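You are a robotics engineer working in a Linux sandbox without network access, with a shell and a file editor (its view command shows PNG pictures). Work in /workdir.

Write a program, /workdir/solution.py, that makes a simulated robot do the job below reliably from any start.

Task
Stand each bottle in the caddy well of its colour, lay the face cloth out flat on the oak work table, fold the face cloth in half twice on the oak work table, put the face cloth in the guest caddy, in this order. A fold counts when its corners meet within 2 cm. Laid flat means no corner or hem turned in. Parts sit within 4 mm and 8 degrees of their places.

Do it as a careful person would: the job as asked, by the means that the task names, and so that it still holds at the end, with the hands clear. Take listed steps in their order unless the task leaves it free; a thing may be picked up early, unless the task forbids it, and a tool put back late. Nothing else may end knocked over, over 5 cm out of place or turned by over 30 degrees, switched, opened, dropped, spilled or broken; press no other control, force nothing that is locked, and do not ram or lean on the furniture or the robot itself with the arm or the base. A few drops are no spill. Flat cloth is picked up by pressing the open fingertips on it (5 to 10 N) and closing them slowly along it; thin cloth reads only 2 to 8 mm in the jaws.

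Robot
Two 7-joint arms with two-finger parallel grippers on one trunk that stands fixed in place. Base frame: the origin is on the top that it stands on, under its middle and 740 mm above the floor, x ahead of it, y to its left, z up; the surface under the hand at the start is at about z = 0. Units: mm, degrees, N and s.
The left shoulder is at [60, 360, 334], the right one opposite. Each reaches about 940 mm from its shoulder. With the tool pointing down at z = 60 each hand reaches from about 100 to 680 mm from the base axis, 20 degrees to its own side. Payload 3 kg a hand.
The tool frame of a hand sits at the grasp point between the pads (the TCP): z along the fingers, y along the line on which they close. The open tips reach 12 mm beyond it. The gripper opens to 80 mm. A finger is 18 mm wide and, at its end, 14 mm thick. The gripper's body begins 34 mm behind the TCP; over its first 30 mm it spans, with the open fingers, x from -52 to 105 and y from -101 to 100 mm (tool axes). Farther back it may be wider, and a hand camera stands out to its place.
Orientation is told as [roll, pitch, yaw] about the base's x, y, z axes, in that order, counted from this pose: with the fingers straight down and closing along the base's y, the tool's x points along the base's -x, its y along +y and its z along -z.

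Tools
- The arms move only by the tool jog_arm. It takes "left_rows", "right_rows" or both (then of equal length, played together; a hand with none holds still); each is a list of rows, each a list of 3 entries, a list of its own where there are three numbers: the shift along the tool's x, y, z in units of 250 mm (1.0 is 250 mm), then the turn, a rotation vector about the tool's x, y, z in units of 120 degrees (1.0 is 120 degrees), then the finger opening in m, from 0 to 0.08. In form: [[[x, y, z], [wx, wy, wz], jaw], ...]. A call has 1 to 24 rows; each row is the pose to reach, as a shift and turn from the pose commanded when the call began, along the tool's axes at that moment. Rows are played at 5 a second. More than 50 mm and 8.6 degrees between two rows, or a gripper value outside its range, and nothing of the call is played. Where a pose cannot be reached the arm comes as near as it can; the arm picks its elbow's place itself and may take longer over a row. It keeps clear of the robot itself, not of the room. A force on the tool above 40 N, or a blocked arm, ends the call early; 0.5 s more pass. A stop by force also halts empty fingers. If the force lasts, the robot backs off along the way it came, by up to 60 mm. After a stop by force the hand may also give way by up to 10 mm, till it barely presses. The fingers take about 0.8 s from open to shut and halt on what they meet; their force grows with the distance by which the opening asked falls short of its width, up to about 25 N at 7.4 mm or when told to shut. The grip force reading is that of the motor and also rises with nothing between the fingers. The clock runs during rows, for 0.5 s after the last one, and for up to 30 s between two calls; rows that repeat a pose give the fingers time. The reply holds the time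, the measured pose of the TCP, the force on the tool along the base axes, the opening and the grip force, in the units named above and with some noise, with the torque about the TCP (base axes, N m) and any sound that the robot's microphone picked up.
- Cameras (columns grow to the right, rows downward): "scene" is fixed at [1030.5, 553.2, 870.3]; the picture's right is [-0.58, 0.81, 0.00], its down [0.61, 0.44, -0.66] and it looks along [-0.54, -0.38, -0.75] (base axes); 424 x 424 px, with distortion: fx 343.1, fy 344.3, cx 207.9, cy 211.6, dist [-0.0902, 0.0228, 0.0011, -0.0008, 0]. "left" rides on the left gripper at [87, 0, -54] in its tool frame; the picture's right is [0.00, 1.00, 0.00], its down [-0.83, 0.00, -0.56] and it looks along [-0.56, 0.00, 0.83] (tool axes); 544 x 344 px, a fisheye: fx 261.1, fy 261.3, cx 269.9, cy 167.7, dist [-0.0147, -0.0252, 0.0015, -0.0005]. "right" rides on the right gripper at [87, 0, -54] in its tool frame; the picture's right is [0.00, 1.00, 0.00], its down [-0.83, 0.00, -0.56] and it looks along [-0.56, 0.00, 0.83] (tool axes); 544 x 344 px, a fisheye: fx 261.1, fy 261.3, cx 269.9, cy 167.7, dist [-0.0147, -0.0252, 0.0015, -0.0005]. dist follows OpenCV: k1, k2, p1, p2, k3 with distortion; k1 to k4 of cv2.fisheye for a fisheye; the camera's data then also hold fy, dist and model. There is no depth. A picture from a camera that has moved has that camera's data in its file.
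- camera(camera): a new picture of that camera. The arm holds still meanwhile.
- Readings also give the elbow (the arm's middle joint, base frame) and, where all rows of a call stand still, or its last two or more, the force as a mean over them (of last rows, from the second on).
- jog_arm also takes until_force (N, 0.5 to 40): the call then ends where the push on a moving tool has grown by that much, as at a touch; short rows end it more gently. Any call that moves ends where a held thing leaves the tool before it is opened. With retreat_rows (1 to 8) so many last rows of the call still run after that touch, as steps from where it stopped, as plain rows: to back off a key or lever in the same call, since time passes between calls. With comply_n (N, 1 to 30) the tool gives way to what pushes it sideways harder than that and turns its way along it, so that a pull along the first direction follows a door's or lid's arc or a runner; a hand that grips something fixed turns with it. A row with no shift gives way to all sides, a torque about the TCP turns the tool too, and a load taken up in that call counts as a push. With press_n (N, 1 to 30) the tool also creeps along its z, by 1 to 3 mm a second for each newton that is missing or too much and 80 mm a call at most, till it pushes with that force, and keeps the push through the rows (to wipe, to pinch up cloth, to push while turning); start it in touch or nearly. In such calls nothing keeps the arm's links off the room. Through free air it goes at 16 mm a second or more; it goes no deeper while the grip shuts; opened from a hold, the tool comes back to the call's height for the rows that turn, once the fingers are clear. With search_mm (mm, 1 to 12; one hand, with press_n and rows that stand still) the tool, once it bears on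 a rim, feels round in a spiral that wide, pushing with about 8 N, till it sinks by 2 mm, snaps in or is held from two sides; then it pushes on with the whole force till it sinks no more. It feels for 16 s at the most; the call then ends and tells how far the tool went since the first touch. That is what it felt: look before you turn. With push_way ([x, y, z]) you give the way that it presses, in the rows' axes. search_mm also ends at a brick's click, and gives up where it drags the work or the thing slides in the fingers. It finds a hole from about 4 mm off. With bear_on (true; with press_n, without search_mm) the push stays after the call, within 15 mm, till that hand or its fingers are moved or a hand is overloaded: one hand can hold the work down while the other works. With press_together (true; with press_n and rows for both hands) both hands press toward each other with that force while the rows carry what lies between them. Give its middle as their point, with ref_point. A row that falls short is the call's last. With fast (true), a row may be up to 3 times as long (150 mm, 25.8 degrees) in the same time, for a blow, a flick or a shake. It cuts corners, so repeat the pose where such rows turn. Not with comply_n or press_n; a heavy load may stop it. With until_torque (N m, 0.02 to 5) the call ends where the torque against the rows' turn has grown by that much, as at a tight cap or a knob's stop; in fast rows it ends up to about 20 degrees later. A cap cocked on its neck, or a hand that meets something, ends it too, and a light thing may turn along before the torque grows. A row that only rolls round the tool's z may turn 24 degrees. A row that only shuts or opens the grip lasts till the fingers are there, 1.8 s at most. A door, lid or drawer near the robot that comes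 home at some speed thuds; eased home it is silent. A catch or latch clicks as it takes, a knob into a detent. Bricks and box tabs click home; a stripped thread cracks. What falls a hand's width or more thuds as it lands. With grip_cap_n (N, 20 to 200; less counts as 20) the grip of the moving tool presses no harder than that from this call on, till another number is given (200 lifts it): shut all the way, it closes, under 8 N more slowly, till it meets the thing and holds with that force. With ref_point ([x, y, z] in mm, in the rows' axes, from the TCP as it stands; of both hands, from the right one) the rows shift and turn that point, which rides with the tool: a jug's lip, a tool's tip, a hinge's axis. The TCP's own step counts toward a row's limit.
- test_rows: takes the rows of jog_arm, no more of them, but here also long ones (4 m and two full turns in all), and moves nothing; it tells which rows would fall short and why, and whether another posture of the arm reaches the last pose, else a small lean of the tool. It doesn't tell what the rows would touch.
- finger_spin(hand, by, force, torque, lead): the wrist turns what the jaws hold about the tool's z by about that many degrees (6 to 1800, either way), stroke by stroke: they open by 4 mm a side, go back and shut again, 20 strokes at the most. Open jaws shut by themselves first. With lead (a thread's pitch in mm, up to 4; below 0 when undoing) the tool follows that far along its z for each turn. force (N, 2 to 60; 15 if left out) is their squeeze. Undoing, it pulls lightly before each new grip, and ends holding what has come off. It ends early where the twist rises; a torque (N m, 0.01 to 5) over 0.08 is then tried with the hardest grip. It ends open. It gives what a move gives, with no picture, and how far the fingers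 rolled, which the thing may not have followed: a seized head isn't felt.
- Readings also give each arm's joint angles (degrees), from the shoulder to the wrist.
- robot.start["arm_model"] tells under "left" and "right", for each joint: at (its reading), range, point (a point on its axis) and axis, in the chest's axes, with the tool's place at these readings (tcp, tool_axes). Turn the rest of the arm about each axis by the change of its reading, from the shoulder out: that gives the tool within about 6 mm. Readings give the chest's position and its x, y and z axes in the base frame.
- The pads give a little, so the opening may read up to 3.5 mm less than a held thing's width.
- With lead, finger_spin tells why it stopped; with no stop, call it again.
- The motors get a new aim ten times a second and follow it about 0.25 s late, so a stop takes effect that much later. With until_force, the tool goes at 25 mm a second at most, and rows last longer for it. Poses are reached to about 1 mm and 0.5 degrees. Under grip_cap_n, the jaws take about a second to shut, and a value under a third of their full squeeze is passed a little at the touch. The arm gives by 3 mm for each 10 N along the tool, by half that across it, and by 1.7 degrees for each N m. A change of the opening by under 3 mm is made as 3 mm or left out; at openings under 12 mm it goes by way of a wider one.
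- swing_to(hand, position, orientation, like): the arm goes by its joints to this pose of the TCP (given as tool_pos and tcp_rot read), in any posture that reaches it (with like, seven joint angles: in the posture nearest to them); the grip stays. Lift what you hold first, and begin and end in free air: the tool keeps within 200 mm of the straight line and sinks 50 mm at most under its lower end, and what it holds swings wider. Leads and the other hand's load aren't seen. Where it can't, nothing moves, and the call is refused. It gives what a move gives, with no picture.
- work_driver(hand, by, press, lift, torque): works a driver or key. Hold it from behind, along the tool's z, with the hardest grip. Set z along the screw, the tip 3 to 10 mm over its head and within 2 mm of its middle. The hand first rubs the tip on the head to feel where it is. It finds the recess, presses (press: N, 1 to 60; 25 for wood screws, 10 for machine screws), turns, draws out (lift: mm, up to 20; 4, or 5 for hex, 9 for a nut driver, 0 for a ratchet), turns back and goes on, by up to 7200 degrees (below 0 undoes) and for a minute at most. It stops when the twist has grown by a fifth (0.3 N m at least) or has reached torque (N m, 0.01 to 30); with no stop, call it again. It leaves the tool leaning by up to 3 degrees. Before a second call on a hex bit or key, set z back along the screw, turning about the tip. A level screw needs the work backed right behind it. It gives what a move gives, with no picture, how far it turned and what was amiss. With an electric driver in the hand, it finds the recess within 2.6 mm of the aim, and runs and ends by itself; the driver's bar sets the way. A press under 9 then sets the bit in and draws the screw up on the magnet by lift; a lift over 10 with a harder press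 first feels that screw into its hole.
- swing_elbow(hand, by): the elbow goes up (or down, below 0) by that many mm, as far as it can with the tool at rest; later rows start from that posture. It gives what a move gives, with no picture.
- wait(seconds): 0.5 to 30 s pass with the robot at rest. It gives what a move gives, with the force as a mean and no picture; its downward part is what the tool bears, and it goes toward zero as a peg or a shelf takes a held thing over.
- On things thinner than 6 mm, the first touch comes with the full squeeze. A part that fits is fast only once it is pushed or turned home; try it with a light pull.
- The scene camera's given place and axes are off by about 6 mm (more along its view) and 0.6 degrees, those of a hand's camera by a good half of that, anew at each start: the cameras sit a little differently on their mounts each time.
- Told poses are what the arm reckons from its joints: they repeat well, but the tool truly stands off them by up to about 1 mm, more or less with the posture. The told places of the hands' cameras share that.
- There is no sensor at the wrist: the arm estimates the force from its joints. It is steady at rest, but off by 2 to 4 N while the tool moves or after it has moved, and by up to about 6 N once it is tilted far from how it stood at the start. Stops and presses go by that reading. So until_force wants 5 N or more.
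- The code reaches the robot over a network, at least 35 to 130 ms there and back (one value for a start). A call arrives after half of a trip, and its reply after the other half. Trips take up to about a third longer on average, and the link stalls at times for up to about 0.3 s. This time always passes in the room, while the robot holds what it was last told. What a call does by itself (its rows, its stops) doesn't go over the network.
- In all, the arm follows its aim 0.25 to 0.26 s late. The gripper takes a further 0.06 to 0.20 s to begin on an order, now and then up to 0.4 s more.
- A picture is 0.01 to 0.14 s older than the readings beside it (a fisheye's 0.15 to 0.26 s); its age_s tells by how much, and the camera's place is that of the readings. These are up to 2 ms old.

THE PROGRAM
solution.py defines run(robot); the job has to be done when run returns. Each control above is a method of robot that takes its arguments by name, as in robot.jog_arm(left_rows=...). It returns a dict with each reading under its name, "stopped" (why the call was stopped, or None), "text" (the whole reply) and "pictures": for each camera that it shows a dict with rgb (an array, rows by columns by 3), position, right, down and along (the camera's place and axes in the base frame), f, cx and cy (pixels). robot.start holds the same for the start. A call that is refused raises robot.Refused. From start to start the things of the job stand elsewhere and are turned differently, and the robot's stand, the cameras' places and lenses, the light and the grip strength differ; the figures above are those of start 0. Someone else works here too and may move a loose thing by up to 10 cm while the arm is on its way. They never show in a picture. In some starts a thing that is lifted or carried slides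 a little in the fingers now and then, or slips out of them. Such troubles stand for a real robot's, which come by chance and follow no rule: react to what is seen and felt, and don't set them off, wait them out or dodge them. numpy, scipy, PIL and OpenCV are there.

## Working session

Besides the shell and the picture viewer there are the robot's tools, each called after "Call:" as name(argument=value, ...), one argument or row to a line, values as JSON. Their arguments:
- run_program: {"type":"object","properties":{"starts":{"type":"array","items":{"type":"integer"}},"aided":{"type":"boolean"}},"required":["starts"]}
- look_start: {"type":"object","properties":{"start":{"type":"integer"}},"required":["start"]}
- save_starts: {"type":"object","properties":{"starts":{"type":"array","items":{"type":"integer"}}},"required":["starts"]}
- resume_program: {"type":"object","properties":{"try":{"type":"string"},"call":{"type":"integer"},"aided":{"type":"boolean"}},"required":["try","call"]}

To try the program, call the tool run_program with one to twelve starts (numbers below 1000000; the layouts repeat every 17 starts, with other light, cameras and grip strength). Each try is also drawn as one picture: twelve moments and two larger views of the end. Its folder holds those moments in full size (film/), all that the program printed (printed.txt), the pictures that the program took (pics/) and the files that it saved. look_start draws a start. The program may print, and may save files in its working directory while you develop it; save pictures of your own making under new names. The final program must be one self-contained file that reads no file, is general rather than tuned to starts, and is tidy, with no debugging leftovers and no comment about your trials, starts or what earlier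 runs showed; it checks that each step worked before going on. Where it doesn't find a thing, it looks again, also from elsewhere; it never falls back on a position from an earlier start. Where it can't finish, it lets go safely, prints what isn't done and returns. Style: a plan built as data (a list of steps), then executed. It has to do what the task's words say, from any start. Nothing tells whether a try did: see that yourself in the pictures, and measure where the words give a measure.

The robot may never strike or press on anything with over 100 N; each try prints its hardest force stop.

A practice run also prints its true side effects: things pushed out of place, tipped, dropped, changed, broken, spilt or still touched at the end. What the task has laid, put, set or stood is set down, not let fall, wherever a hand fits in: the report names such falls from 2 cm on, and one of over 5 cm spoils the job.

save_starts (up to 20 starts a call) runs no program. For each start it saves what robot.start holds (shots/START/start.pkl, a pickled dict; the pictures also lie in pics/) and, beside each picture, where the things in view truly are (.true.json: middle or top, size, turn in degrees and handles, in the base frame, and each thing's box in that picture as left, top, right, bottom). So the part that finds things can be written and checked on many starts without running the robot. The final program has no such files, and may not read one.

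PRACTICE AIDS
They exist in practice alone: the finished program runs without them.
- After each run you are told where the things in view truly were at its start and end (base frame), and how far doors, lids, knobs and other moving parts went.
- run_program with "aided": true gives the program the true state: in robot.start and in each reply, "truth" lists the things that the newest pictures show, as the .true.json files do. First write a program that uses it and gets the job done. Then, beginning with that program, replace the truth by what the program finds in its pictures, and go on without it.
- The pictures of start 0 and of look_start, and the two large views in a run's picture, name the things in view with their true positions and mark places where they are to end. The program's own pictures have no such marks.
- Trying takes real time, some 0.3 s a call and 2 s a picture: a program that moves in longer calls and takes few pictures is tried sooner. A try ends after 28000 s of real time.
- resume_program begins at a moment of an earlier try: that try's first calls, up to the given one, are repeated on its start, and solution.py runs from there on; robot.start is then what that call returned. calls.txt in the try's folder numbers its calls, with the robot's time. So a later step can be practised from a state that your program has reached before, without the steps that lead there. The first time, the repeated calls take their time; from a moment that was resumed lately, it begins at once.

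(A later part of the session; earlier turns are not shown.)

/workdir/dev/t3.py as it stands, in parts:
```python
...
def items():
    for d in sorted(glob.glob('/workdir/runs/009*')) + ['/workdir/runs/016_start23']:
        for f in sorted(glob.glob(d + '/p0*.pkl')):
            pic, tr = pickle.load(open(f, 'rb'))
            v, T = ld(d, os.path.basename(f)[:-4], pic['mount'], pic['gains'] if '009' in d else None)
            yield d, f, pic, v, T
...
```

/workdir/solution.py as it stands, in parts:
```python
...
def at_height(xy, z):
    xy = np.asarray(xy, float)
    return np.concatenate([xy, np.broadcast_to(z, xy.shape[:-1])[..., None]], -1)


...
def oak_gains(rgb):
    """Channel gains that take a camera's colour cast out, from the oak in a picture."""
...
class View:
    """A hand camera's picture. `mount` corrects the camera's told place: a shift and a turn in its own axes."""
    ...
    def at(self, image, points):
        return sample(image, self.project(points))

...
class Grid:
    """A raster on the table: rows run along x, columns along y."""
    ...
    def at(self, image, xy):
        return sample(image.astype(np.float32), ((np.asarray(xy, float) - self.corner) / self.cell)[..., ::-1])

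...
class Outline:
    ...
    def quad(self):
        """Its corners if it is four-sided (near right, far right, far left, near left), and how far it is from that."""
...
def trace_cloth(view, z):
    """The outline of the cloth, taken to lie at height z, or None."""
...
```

View /workdir/runs/055_start431/film.png

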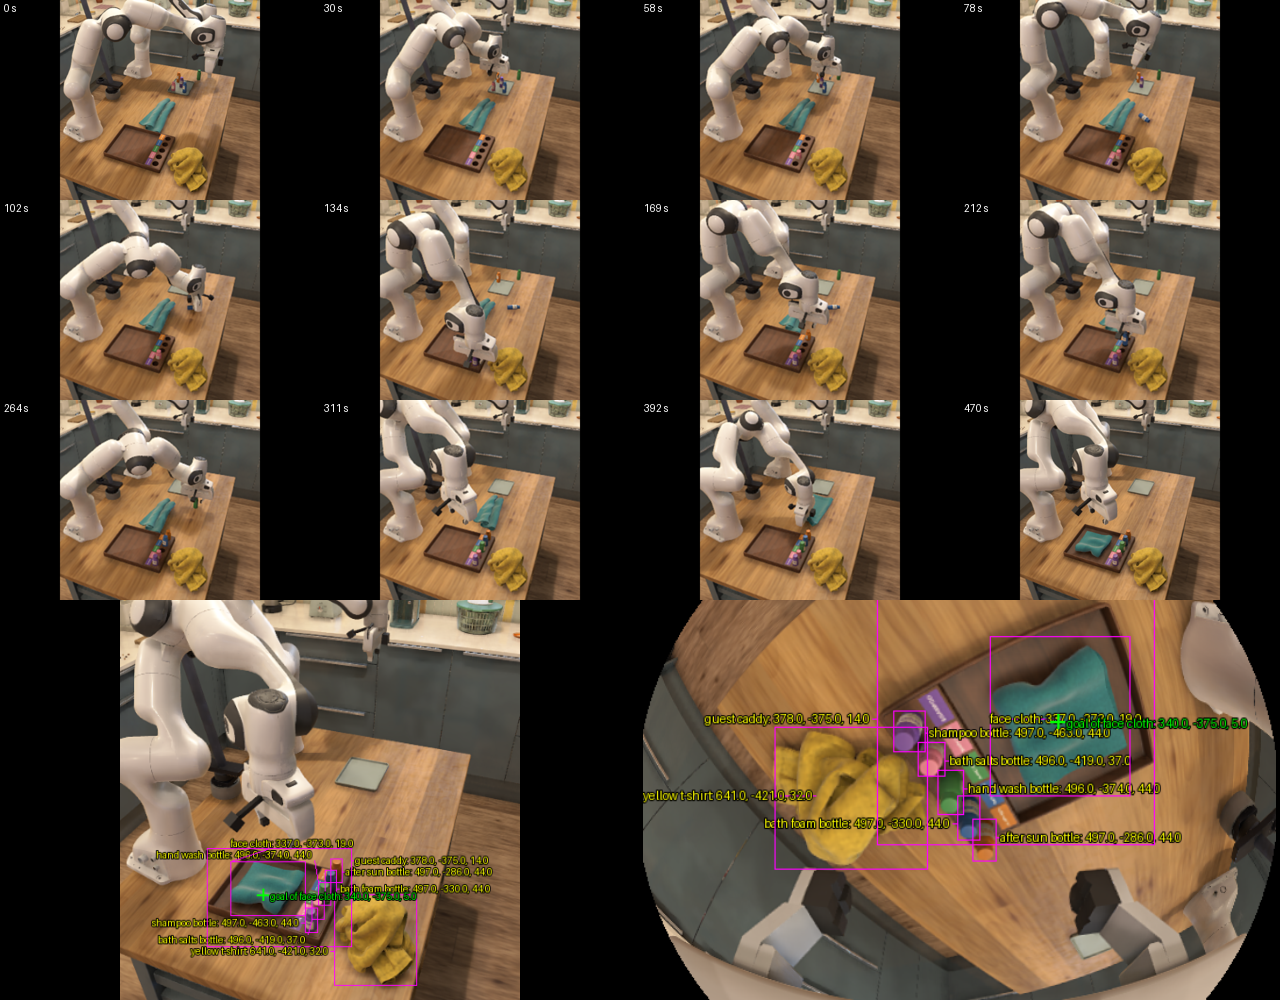

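Call:
run_program(
  starts=[436,437,438,439,440,441,442,443,444,445,446,447],
)

```text
start 436: the program ran to its end; ended at 503 s after 259 calls; force stops 0; side effects: none; picture: runs/056_start436/film.png
truly, at the start (base frame, mm): after sun bottle middle [313.0, 375.0, 44.0], turned -102.0 degrees; bath foam bottle middle [393.0, 255.0, 44.0], turned -93.0 degrees; hand wash bottle middle [382.0, 469.0, 39.0], turned 18.0 degrees; bath salts bottle middle [313.0, 255.0, 37.0], turned -75.0 degrees; shampoo bottle middle [353.0, 315.0, 44.0], turned -66.0 degrees; face cloth middle [311.0, -40.0, 12.0], its own corners [[367.0, 74.0, 3.0], [284.0, 128.0, 3.0], [222.0, -153.0, 10.0], [330.0, -206.0, 8.0]], 42% lying open; oak work table top [303.0, 0.0, 0.0], turned -90.0 degrees; guest caddy top [291.0, -325.0, 5.0], turned -90.0 degrees; toiletries tray middle [353.0, 315.0, 6.0], turned -90.0 degrees; case ring middle [587.0, -40.0, -170.0], turned -90.0 degrees; yellow t-shirt middle [591.0, -371.0, 32.0], its own corners (two of the hem, then the upper outer ends) [[512.0, -375.0, 1.0], [584.0, -367.0, 1.0], [640.0, -469.0, 1.0], [536.0, -294.0, 1.0]], the middle of its top edge [675.0, -393.0, 5.0], 20% lying open
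truly, at the end (base frame, mm): after sun bottle middle [446.0, -237.0, 44.0], turned -112.0 degrees; bath foam bottle middle [446.0, -282.0, 44.0], turned -93.0 degrees; hand wash bottle middle [446.0, -325.0, 44.0], turned 117.0 degrees; bath salts bottle middle [446.0, -369.0, 37.0], turned -78.0 degrees; shampoo bottle middle [446.0, -413.0, 44.0], turned -66.0 degrees; face cloth middle [295.0, -322.0, 18.0], its own corners [[235.0, -241.0, 8.0], [244.0, -235.0, 12.0], [243.0, -235.0, 18.0], [235.0, -247.0, 26.0]], 26% lying open; oak work table top [303.0, 0.0, 0.0], turned -90.0 degrees; guest caddy top [291.0, -325.0, 5.0], turned -90.0 degrees; yellow t-shirt middle [591.0, -371.0, 32.0], its own corners (two of the hem, then the upper outer ends) [[512.0, -375.0, 1.0], [584.0, -367.0, 1.0], [640.0, -469.0, 1.0], [536.0, -294.0, 1.0]], the middle of its top edge [675.0, -393.0, 5.0], 20% lying open; guest caddy middle [328.0, -325.0, 14.0], turned -90.0 degrees; toiletries tray middle [353.0, 315.0, 6.0], turned -90.0 degrees
stand bottle 4 of 5 in its well: it slipped out of the fingers
stand bottle 5 of 5 in its well: it slipped out of the fingers
The job is done.

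start 437: the program ran to its end; ended at 397 s after 189 calls; force stops 0; side effects: none; picture: runs/056_start437/film.png
truly, at the start (base frame, mm): after sun bottle middle [325.0, 279.0, 44.0], turned -111.0 degrees; bath foam bottle middle [385.0, 148.0, 44.0], turned -102.0 degrees; hand wash bottle middle [438.0, 372.0, 39.0], turned 166.0 degrees; bath salts bottle middle [306.0, 161.0, 37.0], turned -84.0 degrees; shampoo bottle middle [355.0, 213.0, 44.0], turned -75.0 degrees; face cloth middle [327.0, -117.0, 12.0], its own corners [[385.0, -5.0, 3.0], [303.0, 51.0, 3.0], [234.0, -228.0, 10.0], [350.0, -286.0, 3.0]], 43% lying open; oak work table top [303.0, -100.0, 0.0], turned -90.0 degrees; guest caddy top [291.0, -425.0, 5.0], turned -90.0 degrees; toiletries tray middle [355.0, 213.0, 6.0], turned -99.0 degrees
truly, at the end (base frame, mm): after sun bottle middle [446.0, -337.0, 44.0], turned -111.0 degrees; bath foam bottle middle [445.0, -382.0, 44.0], turned -102.0 degrees; hand wash bottle middle [446.0, -424.0, 44.0], turned 132.0 degrees; bath salts bottle middle [446.0, -468.0, 37.0], turned -84.0 degrees; shampoo bottle middle [447.0, -514.0, 44.0], turned -76.0 degrees; face cloth middle [284.0, -415.0, 17.0], its own corners [[210.0, -355.0, 8.0], [212.0, -344.0, 12.0], [210.0, -346.0, 17.0], [208.0, -357.0, 27.0]], 26% lying open; oak work table top [303.0, -100.0, 0.0], turned -90.0 degrees; guest caddy top [291.0, -425.0, 5.0], turned -90.0 degrees; guest caddy middle [328.0, -425.0, 14.0], turned -90.0 degrees; yellow t-shirt middle [591.0, -471.0, 32.0], its own corners (two of the hem, then the upper outer ends) [[512.0, -475.0, 1.0], [584.0, -467.0, 1.0], [640.0, -569.0, 1.0], [536.0, -394.0, 1.0]], the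 middle of its top edge [675.0, -493.0, 5.0], 20% lying open
The job is done.

start 438: the program ran to its end; ended at 372 s after 184 calls; force stops 0; side effects: none; picture: runs/056_start438/film.png
truly, at the start (base frame, mm): after sun bottle middle [302.0, 277.0, 44.0], turned -84.0 degrees; bath foam bottle middle [415.0, 187.0, 44.0], turned -75.0 degrees; hand wash bottle middle [357.0, 299.0, 44.0], turned 132.0 degrees; bath salts bottle middle [339.0, 162.0, 37.0], turned -57.0 degrees; shampoo bottle middle [359.0, 232.0, 44.0], turned -48.0 degrees; face cloth middle [356.0, -128.0, 12.0], its own corners [[411.0, -14.0, 3.0], [327.0, 40.0, 3.0], [266.0, -241.0, 10.0], [385.0, -296.0, 3.0]], 43% lying open; oak work table top [303.0, -100.0, 0.0], turned -90.0 degrees; guest caddy top [291.0, -425.0, 5.0], turned -90.0 degrees; toiletries tray middle [359.0, 232.0, 6.0], turned -72.0 degrees
truly, at the end (base frame, mm): after sun bottle middle [447.0, -336.0, 44.0], turned -84.0 degrees; bath foam bottle middle [446.0, -380.0, 44.0], turned -76.0 degrees; hand wash bottle middle [447.0, -425.0, 44.0], turned 131.0 degrees; bath salts bottle middle [447.0, -469.0, 37.0], turned -58.0 degrees; shampoo bottle middle [447.0, -514.0, 44.0], turned -48.0 degrees; face cloth middle [291.0, -406.0, 19.0], its own corners [[217.0, -335.0, 8.0], [218.0, -338.0, 17.0], [221.0, -337.0, 22.0], [227.0, -342.0, 30.0]], 26% lying open; oak work table top [303.0, -100.0, 0.0], turned -90.0 degrees; guest caddy top [291.0, -425.0, 5.0], turned -90.0 degrees; guest caddy middle [328.0, -425.0, 14.0], turned -90.0 degrees; yellow t-shirt middle [591.0, -471.0, 32.0], its own corners (two of the hem, then the upper outer ends) [[512.0, -475.0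, 1.0], [584.0, -467.0, 1.0], [640.0, -569.0, 1.0], [536.0, -394.0, 1.0]], the middle of its top edge [675.0, -493.0, 5.0], 20% lying open
The job is done.

start 439: the program ran to its end; ended at 425 s after 211 calls; force stops 0; side effects: none; picture: runs/056_start439/film.png
truly, at the start (base frame, mm): after sun bottle middle [325.0, 373.0, 44.0], turned -96.0 degrees; bath foam bottle middle [416.0, 261.0, 44.0], turned -87.0 degrees; hand wash bottle middle [432.0, 456.0, 39.0], turned 152.0 degrees; bath salts bottle middle [337.0, 253.0, 37.0], turned -69.0 degrees; shampoo bottle middle [371.0, 317.0, 44.0], turned -60.0 degrees; face cloth middle [378.0, -9.0, 12.0], its own corners [[415.0, 112.0, 3.0], [324.0, 153.0, 3.0], [307.0, -135.0, 10.0], [432.0, -171.0, 3.0]], 43% lying open; oak work table top [303.0, 0.0, 0.0], turned -90.0 degrees; guest caddy top [291.0, -325.0, 5.0], turned -90.0 degrees; toiletries tray middle [371.0, 317.0, 6.0], turned -84.0 degrees; yellow t-shirt middle [591.0, -371.0, 32.0], its own corners (two of the hem, then the upper outer ends) [[512.0, -375.0, 1.0], [584.0, -367.0, 1.0], [640.0, -469.0, 1.0], [536.0, -294.0, 1.0]], the middle of its top edge [675.0, -393.0, 5.0], 20% lying open
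truly, at the end (base frame, mm): after sun bottle middle [446.0, -236.0, 44.0], turned -134.0 degrees; bath foam bottle middle [447.0, -281.0, 44.0], turned -82.0 degrees; hand wash bottle middle [447.0, -324.0, 44.0], turned 105.0 degrees; bath salts bottle middle [447.0, -370.0, 37.0], turned -69.0 degrees; shampoo bottle middle [446.0, -414.0, 44.0], turned -60.0 degrees; face cloth middle [290.0, -328.0, 18.0], its own corners [[228.0, -245.0, 8.0], [230.0, -245.0, 16.0], [233.0, -248.0, 21.0], [224.0, -258.0, 27.0]], 25% lying open; oak work table top [303.0, 0.0, 0.0], turned -90.0 degrees; guest caddy top [290.0, -325.0, 5.0], turned -90.0 degrees; yellow t-shirt middle [591.0, -371.0, 32.0], its own corners (two of the hem, then the upper outer ends) [[512.0, -375.0, 1.0], [584.0, -367.0, 1.0], [640.0, -469.0, 1.0], [536.0, -294.0, 1.0]], the middle of its top edge [675.0, -393.0, 5.0], 20% lying open; guest caddy middle [328.0, -325.0, 14.0], turned -90.0 degrees; toiletries tray middle [371.0, 317.0, 6.0], turned -84.0 degrees
stand bottle 2 of 5 in its well: it slipped out of the fingers
The job is done.

start 440: the program ran to its end; ended at 361 s after 173 calls; force stops 0; side effects: none; picture: runs/056_start440/film.png
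truly, at the start (base frame, mm): after sun bottle middle [313.0, 275.0, 44.0], turned -102.0 degrees; bath foam bottle middle [393.0, 155.0, 44.0], turned -93.0 degrees; hand wash bottle middle [354.0, 347.0, 39.0], turned 39.0 degrees; bath salts bottle middle [313.0, 155.0, 37.0], turned -75.0 degrees; shampoo bottle middle [353.0, 215.0, 44.0], turned -66.0 degrees; face cloth middle [345.0, -77.0, 12.0], its own corners [[398.0, 38.0, 3.0], [313.0, 91.0, 3.0], [257.0, -191.0, 10.0], [376.0, -245.0, 3.0]], 42% lying open; oak work table top [303.0, -100.0, 0.0], turned -90.0 degrees; guest caddy top [291.0, -425.0, 5.0], turned -90.0 degrees; toiletries tray middle [353.0, 215.0, 6.0], turned -90.0 degrees
truly, at the end (base frame, mm): after sun bottle middle [447.0, -338.0, 44.0], turned -101.0 degrees; bath foam bottle middle [447.0, -381.0, 44.0], turned -93.0 degrees; hand wash bottle middle [447.0, -425.0, 44.0], turned 39.0 degrees; bath salts bottle middle [447.0, -469.0, 37.0], turned -75.0 degrees; shampoo bottle middle [447.0, -513.0, 44.0], turned -66.0 degrees; face cloth middle [287.0, -420.0, 19.0], its own corners [[215.0, -356.0, 8.0], [216.0, -349.0, 13.0], [215.0, -350.0, 19.0], [211.0, -362.0, 26.0]], 25% lying open; oak work table top [303.0, -100.0, 0.0], turned -90.0 degrees; guest caddy top [291.0, -425.0, 5.0], turned -90.0 degrees; guest caddy middle [328.0, -425.0, 14.0], turned -90.0 degrees; yellow t-shirt middle [591.0, -471.0, 32.0], its own corners (two of the hem, then the upper outer ends) [[512.0, -475.0, 1.0], [584.0, -467.0, 1.0], [640.0, -569.0, 1.0], [536.0, -394.0, 1.0]], the middle of its top edge [675.0, -493.0, 5.0], 20% lying open
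The job is done.

start 441: the program ran to its end; ended at 372 s after 188 calls; force stops 0; side effects: none; picture: runs/056_start441/film.png
truly, at the start (base frame, mm): after sun bottle middle [306.0, 375.0, 44.0], turned -101.0 degrees; bath foam bottle middle [388.0, 257.0, 44.0], turned -92.0 degrees; hand wash bottle middle [454.0, 372.0, 39.0], turned -108.0 degrees; bath salts bottle middle [308.0, 255.0, 37.0], turned -74.0 degrees; shampoo bottle middle [347.0, 316.0, 44.0], turned -65.0 degrees; face cloth middle [375.0, -4.0, 12.0], its own corners [[428.0, 111.0, 3.0], [343.0, 164.0, 3.0], [288.0, -119.0, 10.0], [407.0, -172.0, 3.0]], 42% lying open; oak work table top [303.0, 0.0, 0.0], turned -90.0 degrees; guest caddy top [290.0, -325.0, 5.0], turned -90.0 degrees; toiletries tray middle [347.0, 316.0, 6.0], turned -89.0 degrees
truly, at the end (base frame, mm): after sun bottle middle [446.0, -237.0, 44.0], turned -101.0 degrees; bath foam bottle middle [446.0, -281.0, 44.0], turned -92.0 degrees; hand wash bottle middle [447.0, -324.0, 44.0], turned -141.0 degrees; bath salts bottle middle [446.0, -369.0, 37.0], turned -74.0 degrees; shampoo bottle middle [446.0, -413.0, 44.0], turned -65.0 degrees; face cloth middle [293.0, -320.0, 19.0], its own corners [[226.0, -238.0, 8.0], [231.0, -252.0, 16.0], [224.0, -247.0, 22.0], [231.0, -253.0, 27.0]], 25% lying open; oak work table top [303.0, 0.0, 0.0], turned -90.0 degrees; guest caddy top [290.0, -325.0, 5.0], turned -90.0 degrees; yellow t-shirt middle [591.0, -371.0, 32.0], its own corners (two of the hem, then the upper outer ends) [[512.0, -376.0, 1.0], [584.0, -367.0, 1.0], [640.0, -469.0, 1.0], [536.0, -294.0, 1.0]], the middle of its top edge [675.0, -393.0, 5.0], 20% lying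 open; guest caddy middle [328.0, -325.0, 14.0], turned -90.0 degrees; toiletries tray middle [347.0, 316.0, 6.0], turned -89.0 degrees
The job is done.

start 442: the program ran to its end; ended at 449 s after 220 calls; force stops 0; side effects: none; picture: runs/056_start442/film.png
truly, at the start (base frame, mm): after sun bottle middle [363.0, 375.0, 44.0], turned -102.0 degrees; bath foam bottle middle [443.0, 255.0, 44.0], turned -93.0 degrees; hand wash bottle middle [504.0, 411.0, 39.0], turned 60.0 degrees; bath salts bottle middle [363.0, 255.0, 37.0], turned -75.0 degrees; shampoo bottle middle [403.0, 315.0, 44.0], turned -66.0 degrees; face cloth middle [416.0, -17.0, 12.0], its own corners [[471.0, 97.0, 3.0], [387.0, 151.0, 3.0], [327.0, -131.0, 10.0], [445.0, -185.0, 3.0]], 43% lying open; oak work table top [353.0, 0.0, 0.0], turned -90.0 degrees; guest caddy top [340.0, -325.0, 5.0], turned -90.0 degrees; toiletries tray middle [403.0, 315.0, 6.0], turned -90.0 degrees; guest caddy middle [378.0, -325.0, 14.0], turned -90.0 degrees
truly, at the end (base frame, mm): after sun bottle middle [496.0, -237.0, 44.0], turned -137.0 degrees; bath foam bottle middle [496.0, -281.0, 44.0], turned -93.0 degrees; hand wash bottle middle [497.0, -324.0, 44.0], turned 24.0 degrees; bath salts bottle middle [497.0, -369.0, 37.0], turned -132.0 degrees; shampoo bottle middle [497.0, -413.0, 44.0], turned -65.0 degrees; face cloth middle [338.0, -331.0, 19.0], its own corners [[266.0, -260.0, 8.0], [270.0, -256.0, 17.0], [266.0, -268.0, 20.0], [267.0, -269.0, 27.0]], 26% lying open; oak work table top [353.0, 0.0, 0.0], turned -90.0 degrees; guest caddy top [341.0, -325.0, 5.0], turned -90.0 degrees; guest caddy middle [378.0, -325.0, 14.0], turned -90.0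 degrees; yellow t-shirt middle [641.0, -371.0, 32.0], its own corners (two of the hem, then the upper outer ends) [[562.0, -376.0, 1.0], [634.0, -367.0, 1.0], [690.0, -469.0, 1.0], [586.0, -294.0, 1.0]], the middle of its top edge [725.0, -393.0, 5.0], 20% lying open; toiletries tray middle [403.0, 315.0, 6.0], turned -90.0 degrees
The job is done.

start 443: the program ran to its end; ended at 360 s after 184 calls; force stops 0; side effects: none; picture: runs/056_start443/film.png
truly, at the start (base frame, mm): after sun bottle middle [333.0, 292.0, 44.0], turned -104.0 degrees; bath foam bottle middle [408.0, 169.0, 44.0], turned -95.0 degrees; hand wash bottle middle [413.0, 289.0, 44.0], turned -86.0 degrees; bath salts bottle middle [328.0, 172.0, 37.0], turned -77.0 degrees; shampoo bottle middle [371.0, 231.0, 44.0], turned -68.0 degrees; face cloth middle [306.0, -154.0, 14.0], its own corners [[365.0, -41.0, 3.0], [281.0, 13.0, 3.0], [215.0, -264.0, 11.0], [313.0, -313.0, 35.0]], 41% lying open; oak work table top [303.0, -100.0, 0.0], turned -90.0 degrees; guest caddy top [291.0, -425.0, 5.0], turned -90.0 degrees; toiletries tray middle [371.0, 231.0, 6.0], turned -92.0 degrees
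truly, at the end (base frame, mm): after sun bottle middle [447.0, -337.0, 44.0], turned -104.0 degrees; bath foam bottle middle [447.0, -380.0, 44.0], turned -95.0 degrees; hand wash bottle middle [446.0, -424.0, 44.0], turned -87.0 degrees; bath salts bottle middle [446.0, -469.0, 37.0], turned -77.0 degrees; shampoo bottle middle [447.0, -513.0, 44.0], turned -68.0 degrees; face cloth middle [285.0, -414.0, 19.0], its own corners [[212.0, -341.0, 8.0], [214.0, -354.0, 14.0], [213.0, -347.0, 19.0], [214.0, -348.0, 28.0]], 25% lying open; oak work table top [303.0, -100.0, 0.0], turned -90.0 degrees; guest caddy top [290.0, -425.0, 5.0], turned -90.0 degrees; guest caddy middle [328.0, -425.0, 14.0], turned -90.0 degrees; yellow t-shirt middle [591.0, -471.0, 32.0], its own corners (two of the hem, then the upper outer ends) [[512.0, -475.0, 1.0], [584.0, -467.0, 1.0], [640.0, -569.0, 1.0], [536.0, -394.0, 1.0]], the middle of its top edge [675.0, -493.0, 5.0], 20% lying open
The job is done.

start 444: the program ran to its end; ended at 397 s after 196 calls; force stops 0; side effects: none; picture: runs/056_start444/film.png
truly, at the start (base frame, mm): after sun bottle middle [377.0, 324.0, 44.0], turned -103.0 degrees; bath foam bottle middle [455.0, 202.0, 44.0], turned -94.0 degrees; hand wash bottle middle [481.0, 394.0, 39.0], turned -160.0 degrees; bath salts bottle middle [375.0, 204.0, 37.0], turned -76.0 degrees; shampoo bottle middle [416.0, 263.0, 44.0], turned -67.0 degrees; face cloth middle [364.0, -104.0, 14.0], its own corners [[428.0, 6.0, 3.0], [347.0, 65.0, 3.0], [267.0, -209.0, 11.0], [363.0, -264.0, 36.0]], 42% lying open; oak work table top [353.0, -50.0, 0.0], turned -90.0 degrees; guest caddy top [341.0, -375.0, 5.0], turned -90.0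 degrees; toiletries tray middle [416.0, 263.0, 6.0], turned -91.0 degrees
truly, at the end (base frame, mm): after sun bottle middle [497.0, -286.0, 44.0], turned -102.0 degrees; bath foam bottle middle [496.0, -331.0, 44.0], turned -95.0 degrees; hand wash bottle middle [496.0, -375.0, 44.0], turned 164.0 degrees; bath salts bottle middle [497.0, -420.0, 37.0], turned -76.0 degrees; shampoo bottle middle [496.0, -464.0, 44.0], turned -66.0 degrees; face cloth middle [338.0, -367.0, 19.0], its own corners [[265.0, -303.0, 8.0], [269.0, -295.0, 14.0], [267.0, -297.0, 19.0], [268.0, -305.0, 26.0]], 24% lying open; oak work table top [353.0, -50.0, 0.0], turned -90.0 degrees; guest caddy top [341.0, -375.0, 5.0], turned -90.0 degrees; guest caddy middle [378.0, -375.0, 14.0], turned -90.0 degrees; yellow t-shirt middle [641.0, -421.0, 32.0], its own corners (two of the hem, then the upper outer ends) [[562.0, -425.0, 1.0], [634.0, -417.0, 1.0], [690.0, -519.0, 1.0], [586.0, -344.0, 1.0]], the middle of its top edge [725.0, -443.0, 5.0], 20% lying open
The job is done.

start 445: the program ran to its end; ended at 382 s after 193 calls; force stops 0; side effects: none; picture: runs/056_start445/film.png
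truly, at the start (base frame, mm): after sun bottle middle [311.0, 320.0, 44.0], turned -100.0 degrees; bath foam bottle middle [396.0, 203.0, 44.0], turned -91.0 degrees; hand wash bottle middle [405.0, 411.0, 39.0], turned -153.0 degrees; bath salts bottle middle [316.0, 200.0, 37.0], turned -73.0 degrees; shampoo bottle middle [354.0, 262.0, 44.0], turned -64.0 degrees; face cloth middle [315.0, -39.0, 12.0], its own corners [[377.0, 72.0, 3.0], [297.0, 131.0, 3.0], [218.0, -146.0, 10.0], [332.0, -209.0, 3.0]], 42% lying open; oak work table top [303.0, -50.0, 0.0], turned -90.0 degrees; guest caddy top [290.0, -375.0, 5.0], turned -90.0 degrees; toiletries tray middle [354.0, 262.0, 6.0], turned -88.0 degrees
truly, at the end (base frame, mm): after sun bottle middle [446.0, -287.0, 44.0], turned -100.0 degrees; bath foam bottle middle [447.0, -332.0, 44.0], turned -90.0 degrees; hand wash bottle middle [446.0, -374.0, 44.0], turned 166.0 degrees; bath salts bottle middle [446.0, -420.0, 37.0], turned -73.0 degrees; shampoo bottle middle [446.0, -463.0, 44.0], turned -64.0 degrees; face cloth middle [289.0, -377.0, 17.0], its own corners [[224.0, -307.0, 8.0], [222.0, -299.0, 13.0], [220.0, -299.0, 19.0], [219.0, -308.0, 28.0]], 27% lying open; oak work table top [303.0, -50.0, 0.0], turned -90.0 degrees; guest caddy top [290.0, -375.0, 5.0], turned -90.0 degrees; guest caddy middle [328.0, -375.0, 14.0], turned -90.0 degrees; yellow t-shirt middle [591.0, -421.0, 32.0], its own corners (two of the hem, then the upper outer ends) [[512.0, -426.0, 1.0], [584.0, -417.0, 1.0], [640.0, -519.0, 1.0], [536.0, -344.0, 1.0]], the middle of its top edge [675.0, -443.0, 5.0], 20% lying open
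The job is done.

start 446: the program ran to its end; ended at 412 s after 199 calls; force stops 0; side effects: none; picture: runs/056_start446/film.png
truly, at the start (base frame, mm): after sun bottle middle [363.0, 275.0, 44.0], turned -102.0 degrees; bath foam bottle middle [443.0, 155.0, 44.0], turned -93.0 degrees; hand wash bottle middle [462.0, 367.0, 39.0], turned -19.0 degrees; bath salts bottle middle [363.0, 155.0, 37.0], turned -75.0 degrees; shampoo bottle middle [403.0, 215.0, 44.0], turned -66.0 degrees; face cloth middle [411.0, -97.0, 12.0], its own corners [[455.0, 22.0, 3.0], [367.0, 68.0, 3.0], [332.0, -218.0, 10.0], [455.0, -262.0, 3.0]], 43% lying open; oak work table top [353.0, -100.0, 0.0], turned -90.0 degrees; guest caddy top [341.0, -425.0, 5.0], turned -90.0 degrees; toiletries tray middle [403.0, 215.0, 6.0], turned -90.0 degrees; yellow t-shirt middle [641.0, -471.0, 32.0], its own corners (two of the hem, then the upper outer ends) [[562.0, -475.0, 1.0], [634.0, -467.0, 1.0], [690.0, -569.0, 1.0], [586.0, -394.0, 1.0]], the middle of its top edge [725.0, -493.0, 5.0], 20% lying open
truly, at the end (base frame, mm): after sun bottle middle [496.0, -337.0, 44.0], turned -102.0 degrees; bath foam bottle middle [497.0, -382.0, 44.0], turned -93.0 degrees; hand wash bottle middle [496.0, -424.0, 44.0], turned -51.0 degrees; bath salts bottle middle [496.0, -469.0, 37.0], turned -75.0 degrees; shampoo bottle middle [496.0, -513.0, 44.0], turned -66.0 degrees; face cloth middle [339.0, -423.0, 18.0], its own corners [[271.0, -353.0, 8.0], [276.0, -345.0, 17.0], [268.0, -351.0, 16.0], [269.0, -357.0, 29.0]], 26% lying open; oak work table top [353.0, -100.0, 0.0], turned -90.0 degrees; guest caddy top [341.0, -425.0, 5.0], turned -90.0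 degrees; guest caddy middle [378.0, -425.0, 14.0], turned -90.0 degrees; yellow t-shirt middle [641.0, -471.0, 32.0], its own corners (two of the hem, then the upper outer ends) [[562.0, -475.0, 1.0], [634.0, -467.0, 1.0], [690.0, -569.0, 1.0], [586.0, -394.0, 1.0]], the middle of its top edge [725.0, -493.0, 5.0], 20% lying open
The job is done.

start 447: the program ran to its end; ended at 408 s after 202 calls; force stops 0; side effects: none; picture: runs/056_start447/film.png
truly, at the start (base frame, mm): after sun bottle middle [370.0, 324.0, 44.0], turned -102.0 degrees; bath foam bottle middle [451.0, 205.0, 44.0], turned -93.0 degrees; hand wash bottle middle [440.0, 419.0, 39.0], turned 127.0 degrees; bath salts bottle middle [371.0, 204.0, 37.0], turned -75.0 degrees; shampoo bottle middle [411.0, 265.0, 44.0], turned -66.0 degrees; face cloth middle [344.0, -18.0, 12.0], its own corners [[411.0, 89.0, 3.0], [333.0, 152.0, 3.0], [242.0, -121.0, 10.0], [354.0, -189.0, 3.0]], 43% lying open; oak work table top [353.0, -50.0, 0.0], turned -90.0 degrees; guest caddy top [341.0, -375.0, 5.0], turned -90.0 degrees; toiletries tray middle [411.0, 265.0, 6.0], turned -90.0 degrees; yellow t-shirt middle [641.0, -421.0, 32.0], its own corners (two of the hem, then the upper outer ends) [[562.0, -425.0, 1.0], [634.0, -417.0, 1.0], [690.0, -519.0, 1.0], [586.0, -344.0, 1.0]], the middle of its top edge [725.0, -443.0, 5.0], 20% lying open
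truly, at the end (base frame, mm): after sun bottle middle [496.0, -286.0, 44.0], turned -101.0 degrees; bath foam bottle middle [497.0, -330.0, 44.0], turned -92.0 degrees; hand wash bottle middle [496.0, -375.0, 44.0], turned 86.0 degrees; bath salts bottle middle [496.0, -419.0, 37.0], turned -75.0 degrees; shampoo bottle middle [497.0, -463.0, 44.0], turned -65.0 degrees; face cloth middle [339.0, -374.0, 19.0], its own corners [[269.0, -300.0, 8.0], [276.0, -300.0, 16.0], [271.0, -303.0, 19.0], [272.0, -307.0, 30.0]], 25% lying open; oak work table top [353.0, -50.0, 0.0], turned -90.0 degrees; guest caddy top [341.0, -375.0, 5.0], turned -90.0 degrees; guest caddy middle [378.0, -375.0, 14.0], turned -90.0 degrees; yellow t-shirt middle [641.0, -421.0, 32.0], its own corners (two of the hem, then the upper outer ends) [[562.0, -425.0, 1.0], [634.0, -417.0, 1.0], [690.0, -519.0, 1.0], [586.0, -344.0, 1.0]], the middle of its top edge [725.0, -443.0, 5.0], 20% lying open
The job is done.
```

```bash
cd /workdir; python3 - <<'EOF'
import numpy as np
C={436:[[235,-241,8],[244,-235,12],[243,-235,18],[235,-247,26]],
437:[[210,-355,8],[212,-344,12],[210,-346,17],[208,-357,27]],
438:[[217,-335,8],[218,-338,17],[221,-337,22],[227,-342,30]],
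439:[[228,-245,8],[230,-245,16],[233,-248,21],[224,-258,27]],
440:[[215,-356,8],[216,-349,13],[215,-350,19],[211,-362,26]],
441:[[226,-238,8],[231,-252,16],[224,-247,22],[231,-253,27]],
442:[[266,-260,8],[270,-256,17],[266,-268,20],[267,-269,27]],
443:[[212,-341,8],[214,-354,14],[213,-347,19],[214,-348,28]],
444:[[265,-303,8],[269,-295,14],[267,-297,19],[268,-305,26]],
445:[[224,-307,8],[222,-299,13],[220,-299,19],[219,-308,28]],
446:[[271,-353,8],[276,-345,17],[268,-351,16],[269,-357,29]],
447:[[269,-300,8],[276,-300,16],[271,-303,19],[272,-307,30]]}
for k,c in C.items():
    c=np.array(c,float); d=c[:,None]-c
    print(k, 'xy max %.1f'%np.linalg.norm(d[...,:2],axis=2).max(), ' 3D max %.1f'%np.linalg.norm(d,axis=2).max())
EOF
ls runs/056_start438/film runs/056_start438/pics | head -70; cat runs/056_start438/printed.txt; grep -h -i -E "thud|force" runs/05[56]_start*/printed.txt | head
```

```text
436 xy max 15.0  3D max 20.5
437 xy max 13.6  3D max 20.2
438 xy max 12.2  3D max 25.2
439 xy max 14.3  3D max 23.4
440 xy max 13.9  3D max 19.4
441 xy max 15.8  3D max 24.7
442 xy max 13.3  3D max 21.0
443 xy max 13.2  3D max 21.3
444 xy max 10.0  3D max 18.4
445 xy max 9.5  3D max 20.6
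446 xy max 13.9  3D max 21.5
447 xy max 8.1  3D max 23.3
runs/056_start438/film:
00_0s.png
01_22s.png
02_49s.png
03_67s.png
04_94s.png
05_114s.png
06_148s.png
07_177s.png
08_224s.png
09_265s.png
10_331s.png
11_372s.png

runs/056_start438/pics:
000_left.json
000_left.png
000_right.json
000_right.png
000_scene.json
000_scene.png
002_right.json
002_right.png
005_right.json
005_right.png
007_right.json
007_right.png
010_right.json
010_right.png
012_right.json
012_right.png
015_right.json
015_right.png
018_right.json
018_right.png
028_right.json
028_right.png
038_right.json
038_right.png
040_right.json
040_right.png
048_right.json
048_right.png
058_right.json
058_right.png
061_right.json
061_right.png
071_right.json
071_right.png
081_right.json
081_right.png
083_right.json
083_right.png
093_right.json
093_right.png
100_right.json
100_right.png
103_right.json
103_right.png
105_right.json
105_right.png
114_right.json
114_right.png
120_right.json
120_right.png
123_right.json
123_right.png
125_right.json
125_right.png
129_left.json
The job is done.
```

View /workdir/runs/056_start438/film.png

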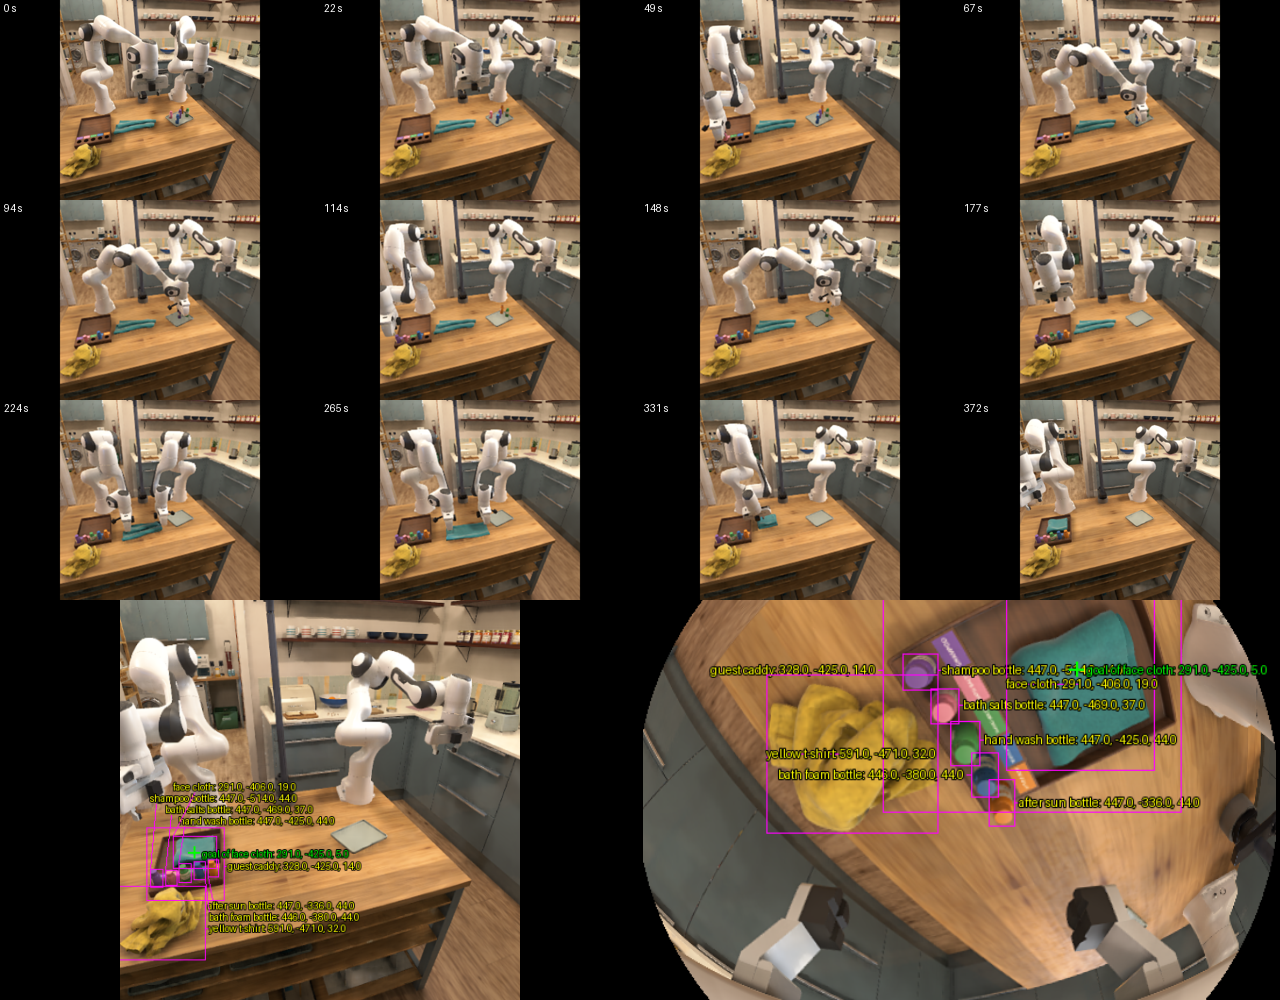

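```bash
cd /workdir; cat dev/un.py | head -30; cat > /tmp/flat.py <<'EOF'
import sys, glob, json, numpy as np, cv2
sys.path.insert(0,'/workdir')
import solution as S
def load(p):
    d=json.load(open(p[:-4]+'.json')); d['rgb']=cv2.imread(p)[:,:,::-1].copy(); return d
tiles={'flat':[], 'half':[]}
for run in sorted(glob.glob('/workdir/runs/05[56]_start*')):
    pics=sorted(glob.glob(run+'/pics/*_right.png'))
    gains=S.oak_gains(load(pics[0])['rgb']); last={}; seq=[]
    for p in pics[1:]:
        d=load(p)
        if d['position'][2]<300: continue
        v=S.View(d,np.zeros(6),gains,80); o=S.trace_cloth(v,6)
        if not(o and o.whole): continue
        share=o.area/90000; seq.append(round(share,2))
        if share>0.9: last['flat']=(v,o); last.pop('half',None)
        elif 'flat' in last and 0.44<share<0.6: last['half']=(v,o)
    out=[]
    for k in tiles:
        v,o=last[k]; m=o.middle
        g=S.Grid((m[0]-190,m[0]+190,m[1]-190,m[1]+190),1.6)
        im=np.ascontiguousarray(v.at(v.rgb,S.at_height(g.xy,6.0))[::-1,::-1,::-1][:236,:236].clip(0,255).astype(np.uint8))
        cv2.putText(im,run[-3:],(2,14),0,0.5,(255,255,255),1); tiles[k].append(im)
        c,mis=o.quad(); out.append((np.linalg.norm(np.roll(c,-1,0)-c,axis=1).round().astype(int).tolist(),round(mis)))
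    print(run[-3:],out)
for k,t in tiles.items():
    cv2.imwrite(f'/tmp/{k}.png',np.vstack([np.hstack(t[i:i+6]) for i in range(0,24,6)]))
EOF
python3 /tmp/flat.py
```

```text
import sys; sys.path.insert(0,'/workdir/dev')
from geo import *
import json,cv2
def pic(d,n,cam='right'):
    p=json.load(open(f'{d}/pics/{n:03d}_{cam}.json')); p['rgb']=cv2.imread(f'{d}/pics/{n:03d}_{cam}.png')[:,:,::-1].copy(); return p
class Run:
    def __init__(s,m,d):
        s.m,s.d=m,d; s.gains=m.oak_gains(pic(d,0)['rgb']); s.mount=np.zeros(6)
        ns=sorted(int(f.split('/')[-1][:3]) for f in glob.glob(d+'/pics/*_right.png'))[1:6]
        vs=[s.view(n) for n in ns]; s.mount,s.caddy=m.calibrate(vs,m.find_caddy(vs[0]))
    def view(s,n): return s.m.View(pic(s.d,n),s.mount,s.gains,80)
424 [([304, 305, 302, 305], 13), ([153, 316, 150, 320], 8)]
425 [([302, 303, 300, 302], 14), ([153, 317, 149, 313], 8)]
426 [([296, 296, 293, 296], 13), ([143, 305, 147, 303], 7)]
427 [([306, 308, 303, 307], 14), ([155, 319, 151, 318], 9)]
428 [([296, 300, 297, 299], 12), ([150, 310, 146, 308], 7)]
429 [([298, 301, 296, 299], 13), ([153, 311, 148, 308], 7)]
430 [([300, 301, 297, 301], 14), ([153, 313, 147, 310], 8)]
431 [([301, 303, 297, 301], 14), ([144, 311, 147, 308], 6)]
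432 [([305, 309, 303, 306], 14), ([153, 320, 151, 316], 9)]
433 [([300, 307, 300, 303], 13), ([148, 311, 148, 311], 7)]
434 [([300, 301, 296, 299], 14), ([140, 309, 146, 310], 7)]
435 [([302, 304, 300, 303], 14), ([153, 314, 149, 313], 9)]
436 [([301, 306, 302, 304], 12), ([154, 317, 149, 316], 8)]
437 [([296, 300, 296, 299], 11), ([152, 307, 146, 310], 8)]
438 [([304, 308, 302, 304], 14), ([145, 316, 150, 312], 6)]
439 [([298, 300, 294, 295], 13), ([151, 307, 146, 306], 7)]
440 [([299, 303, 298, 300], 14), ([151, 310, 146, 314], 7)]
441 [([303, 304, 301, 303], 13), ([145, 314, 149, 309], 8)]
442 [([293, 298, 292, 295], 13), ([147, 305, 146, 310], 8)]
443 [([298, 299, 295, 299], 14), ([149, 309, 146, 308], 9)]
444 [([299, 304, 300, 302], 13), ([154, 312, 148, 313], 8)]
445 [([300, 305, 301, 304], 14), ([155, 316, 148, 317], 10)]
446 [([302, 303, 300, 303], 13), ([154, 314, 150, 316], 11)]
447 [([297, 302, 298, 302], 11), ([151, 306, 149, 316], 8)]
```

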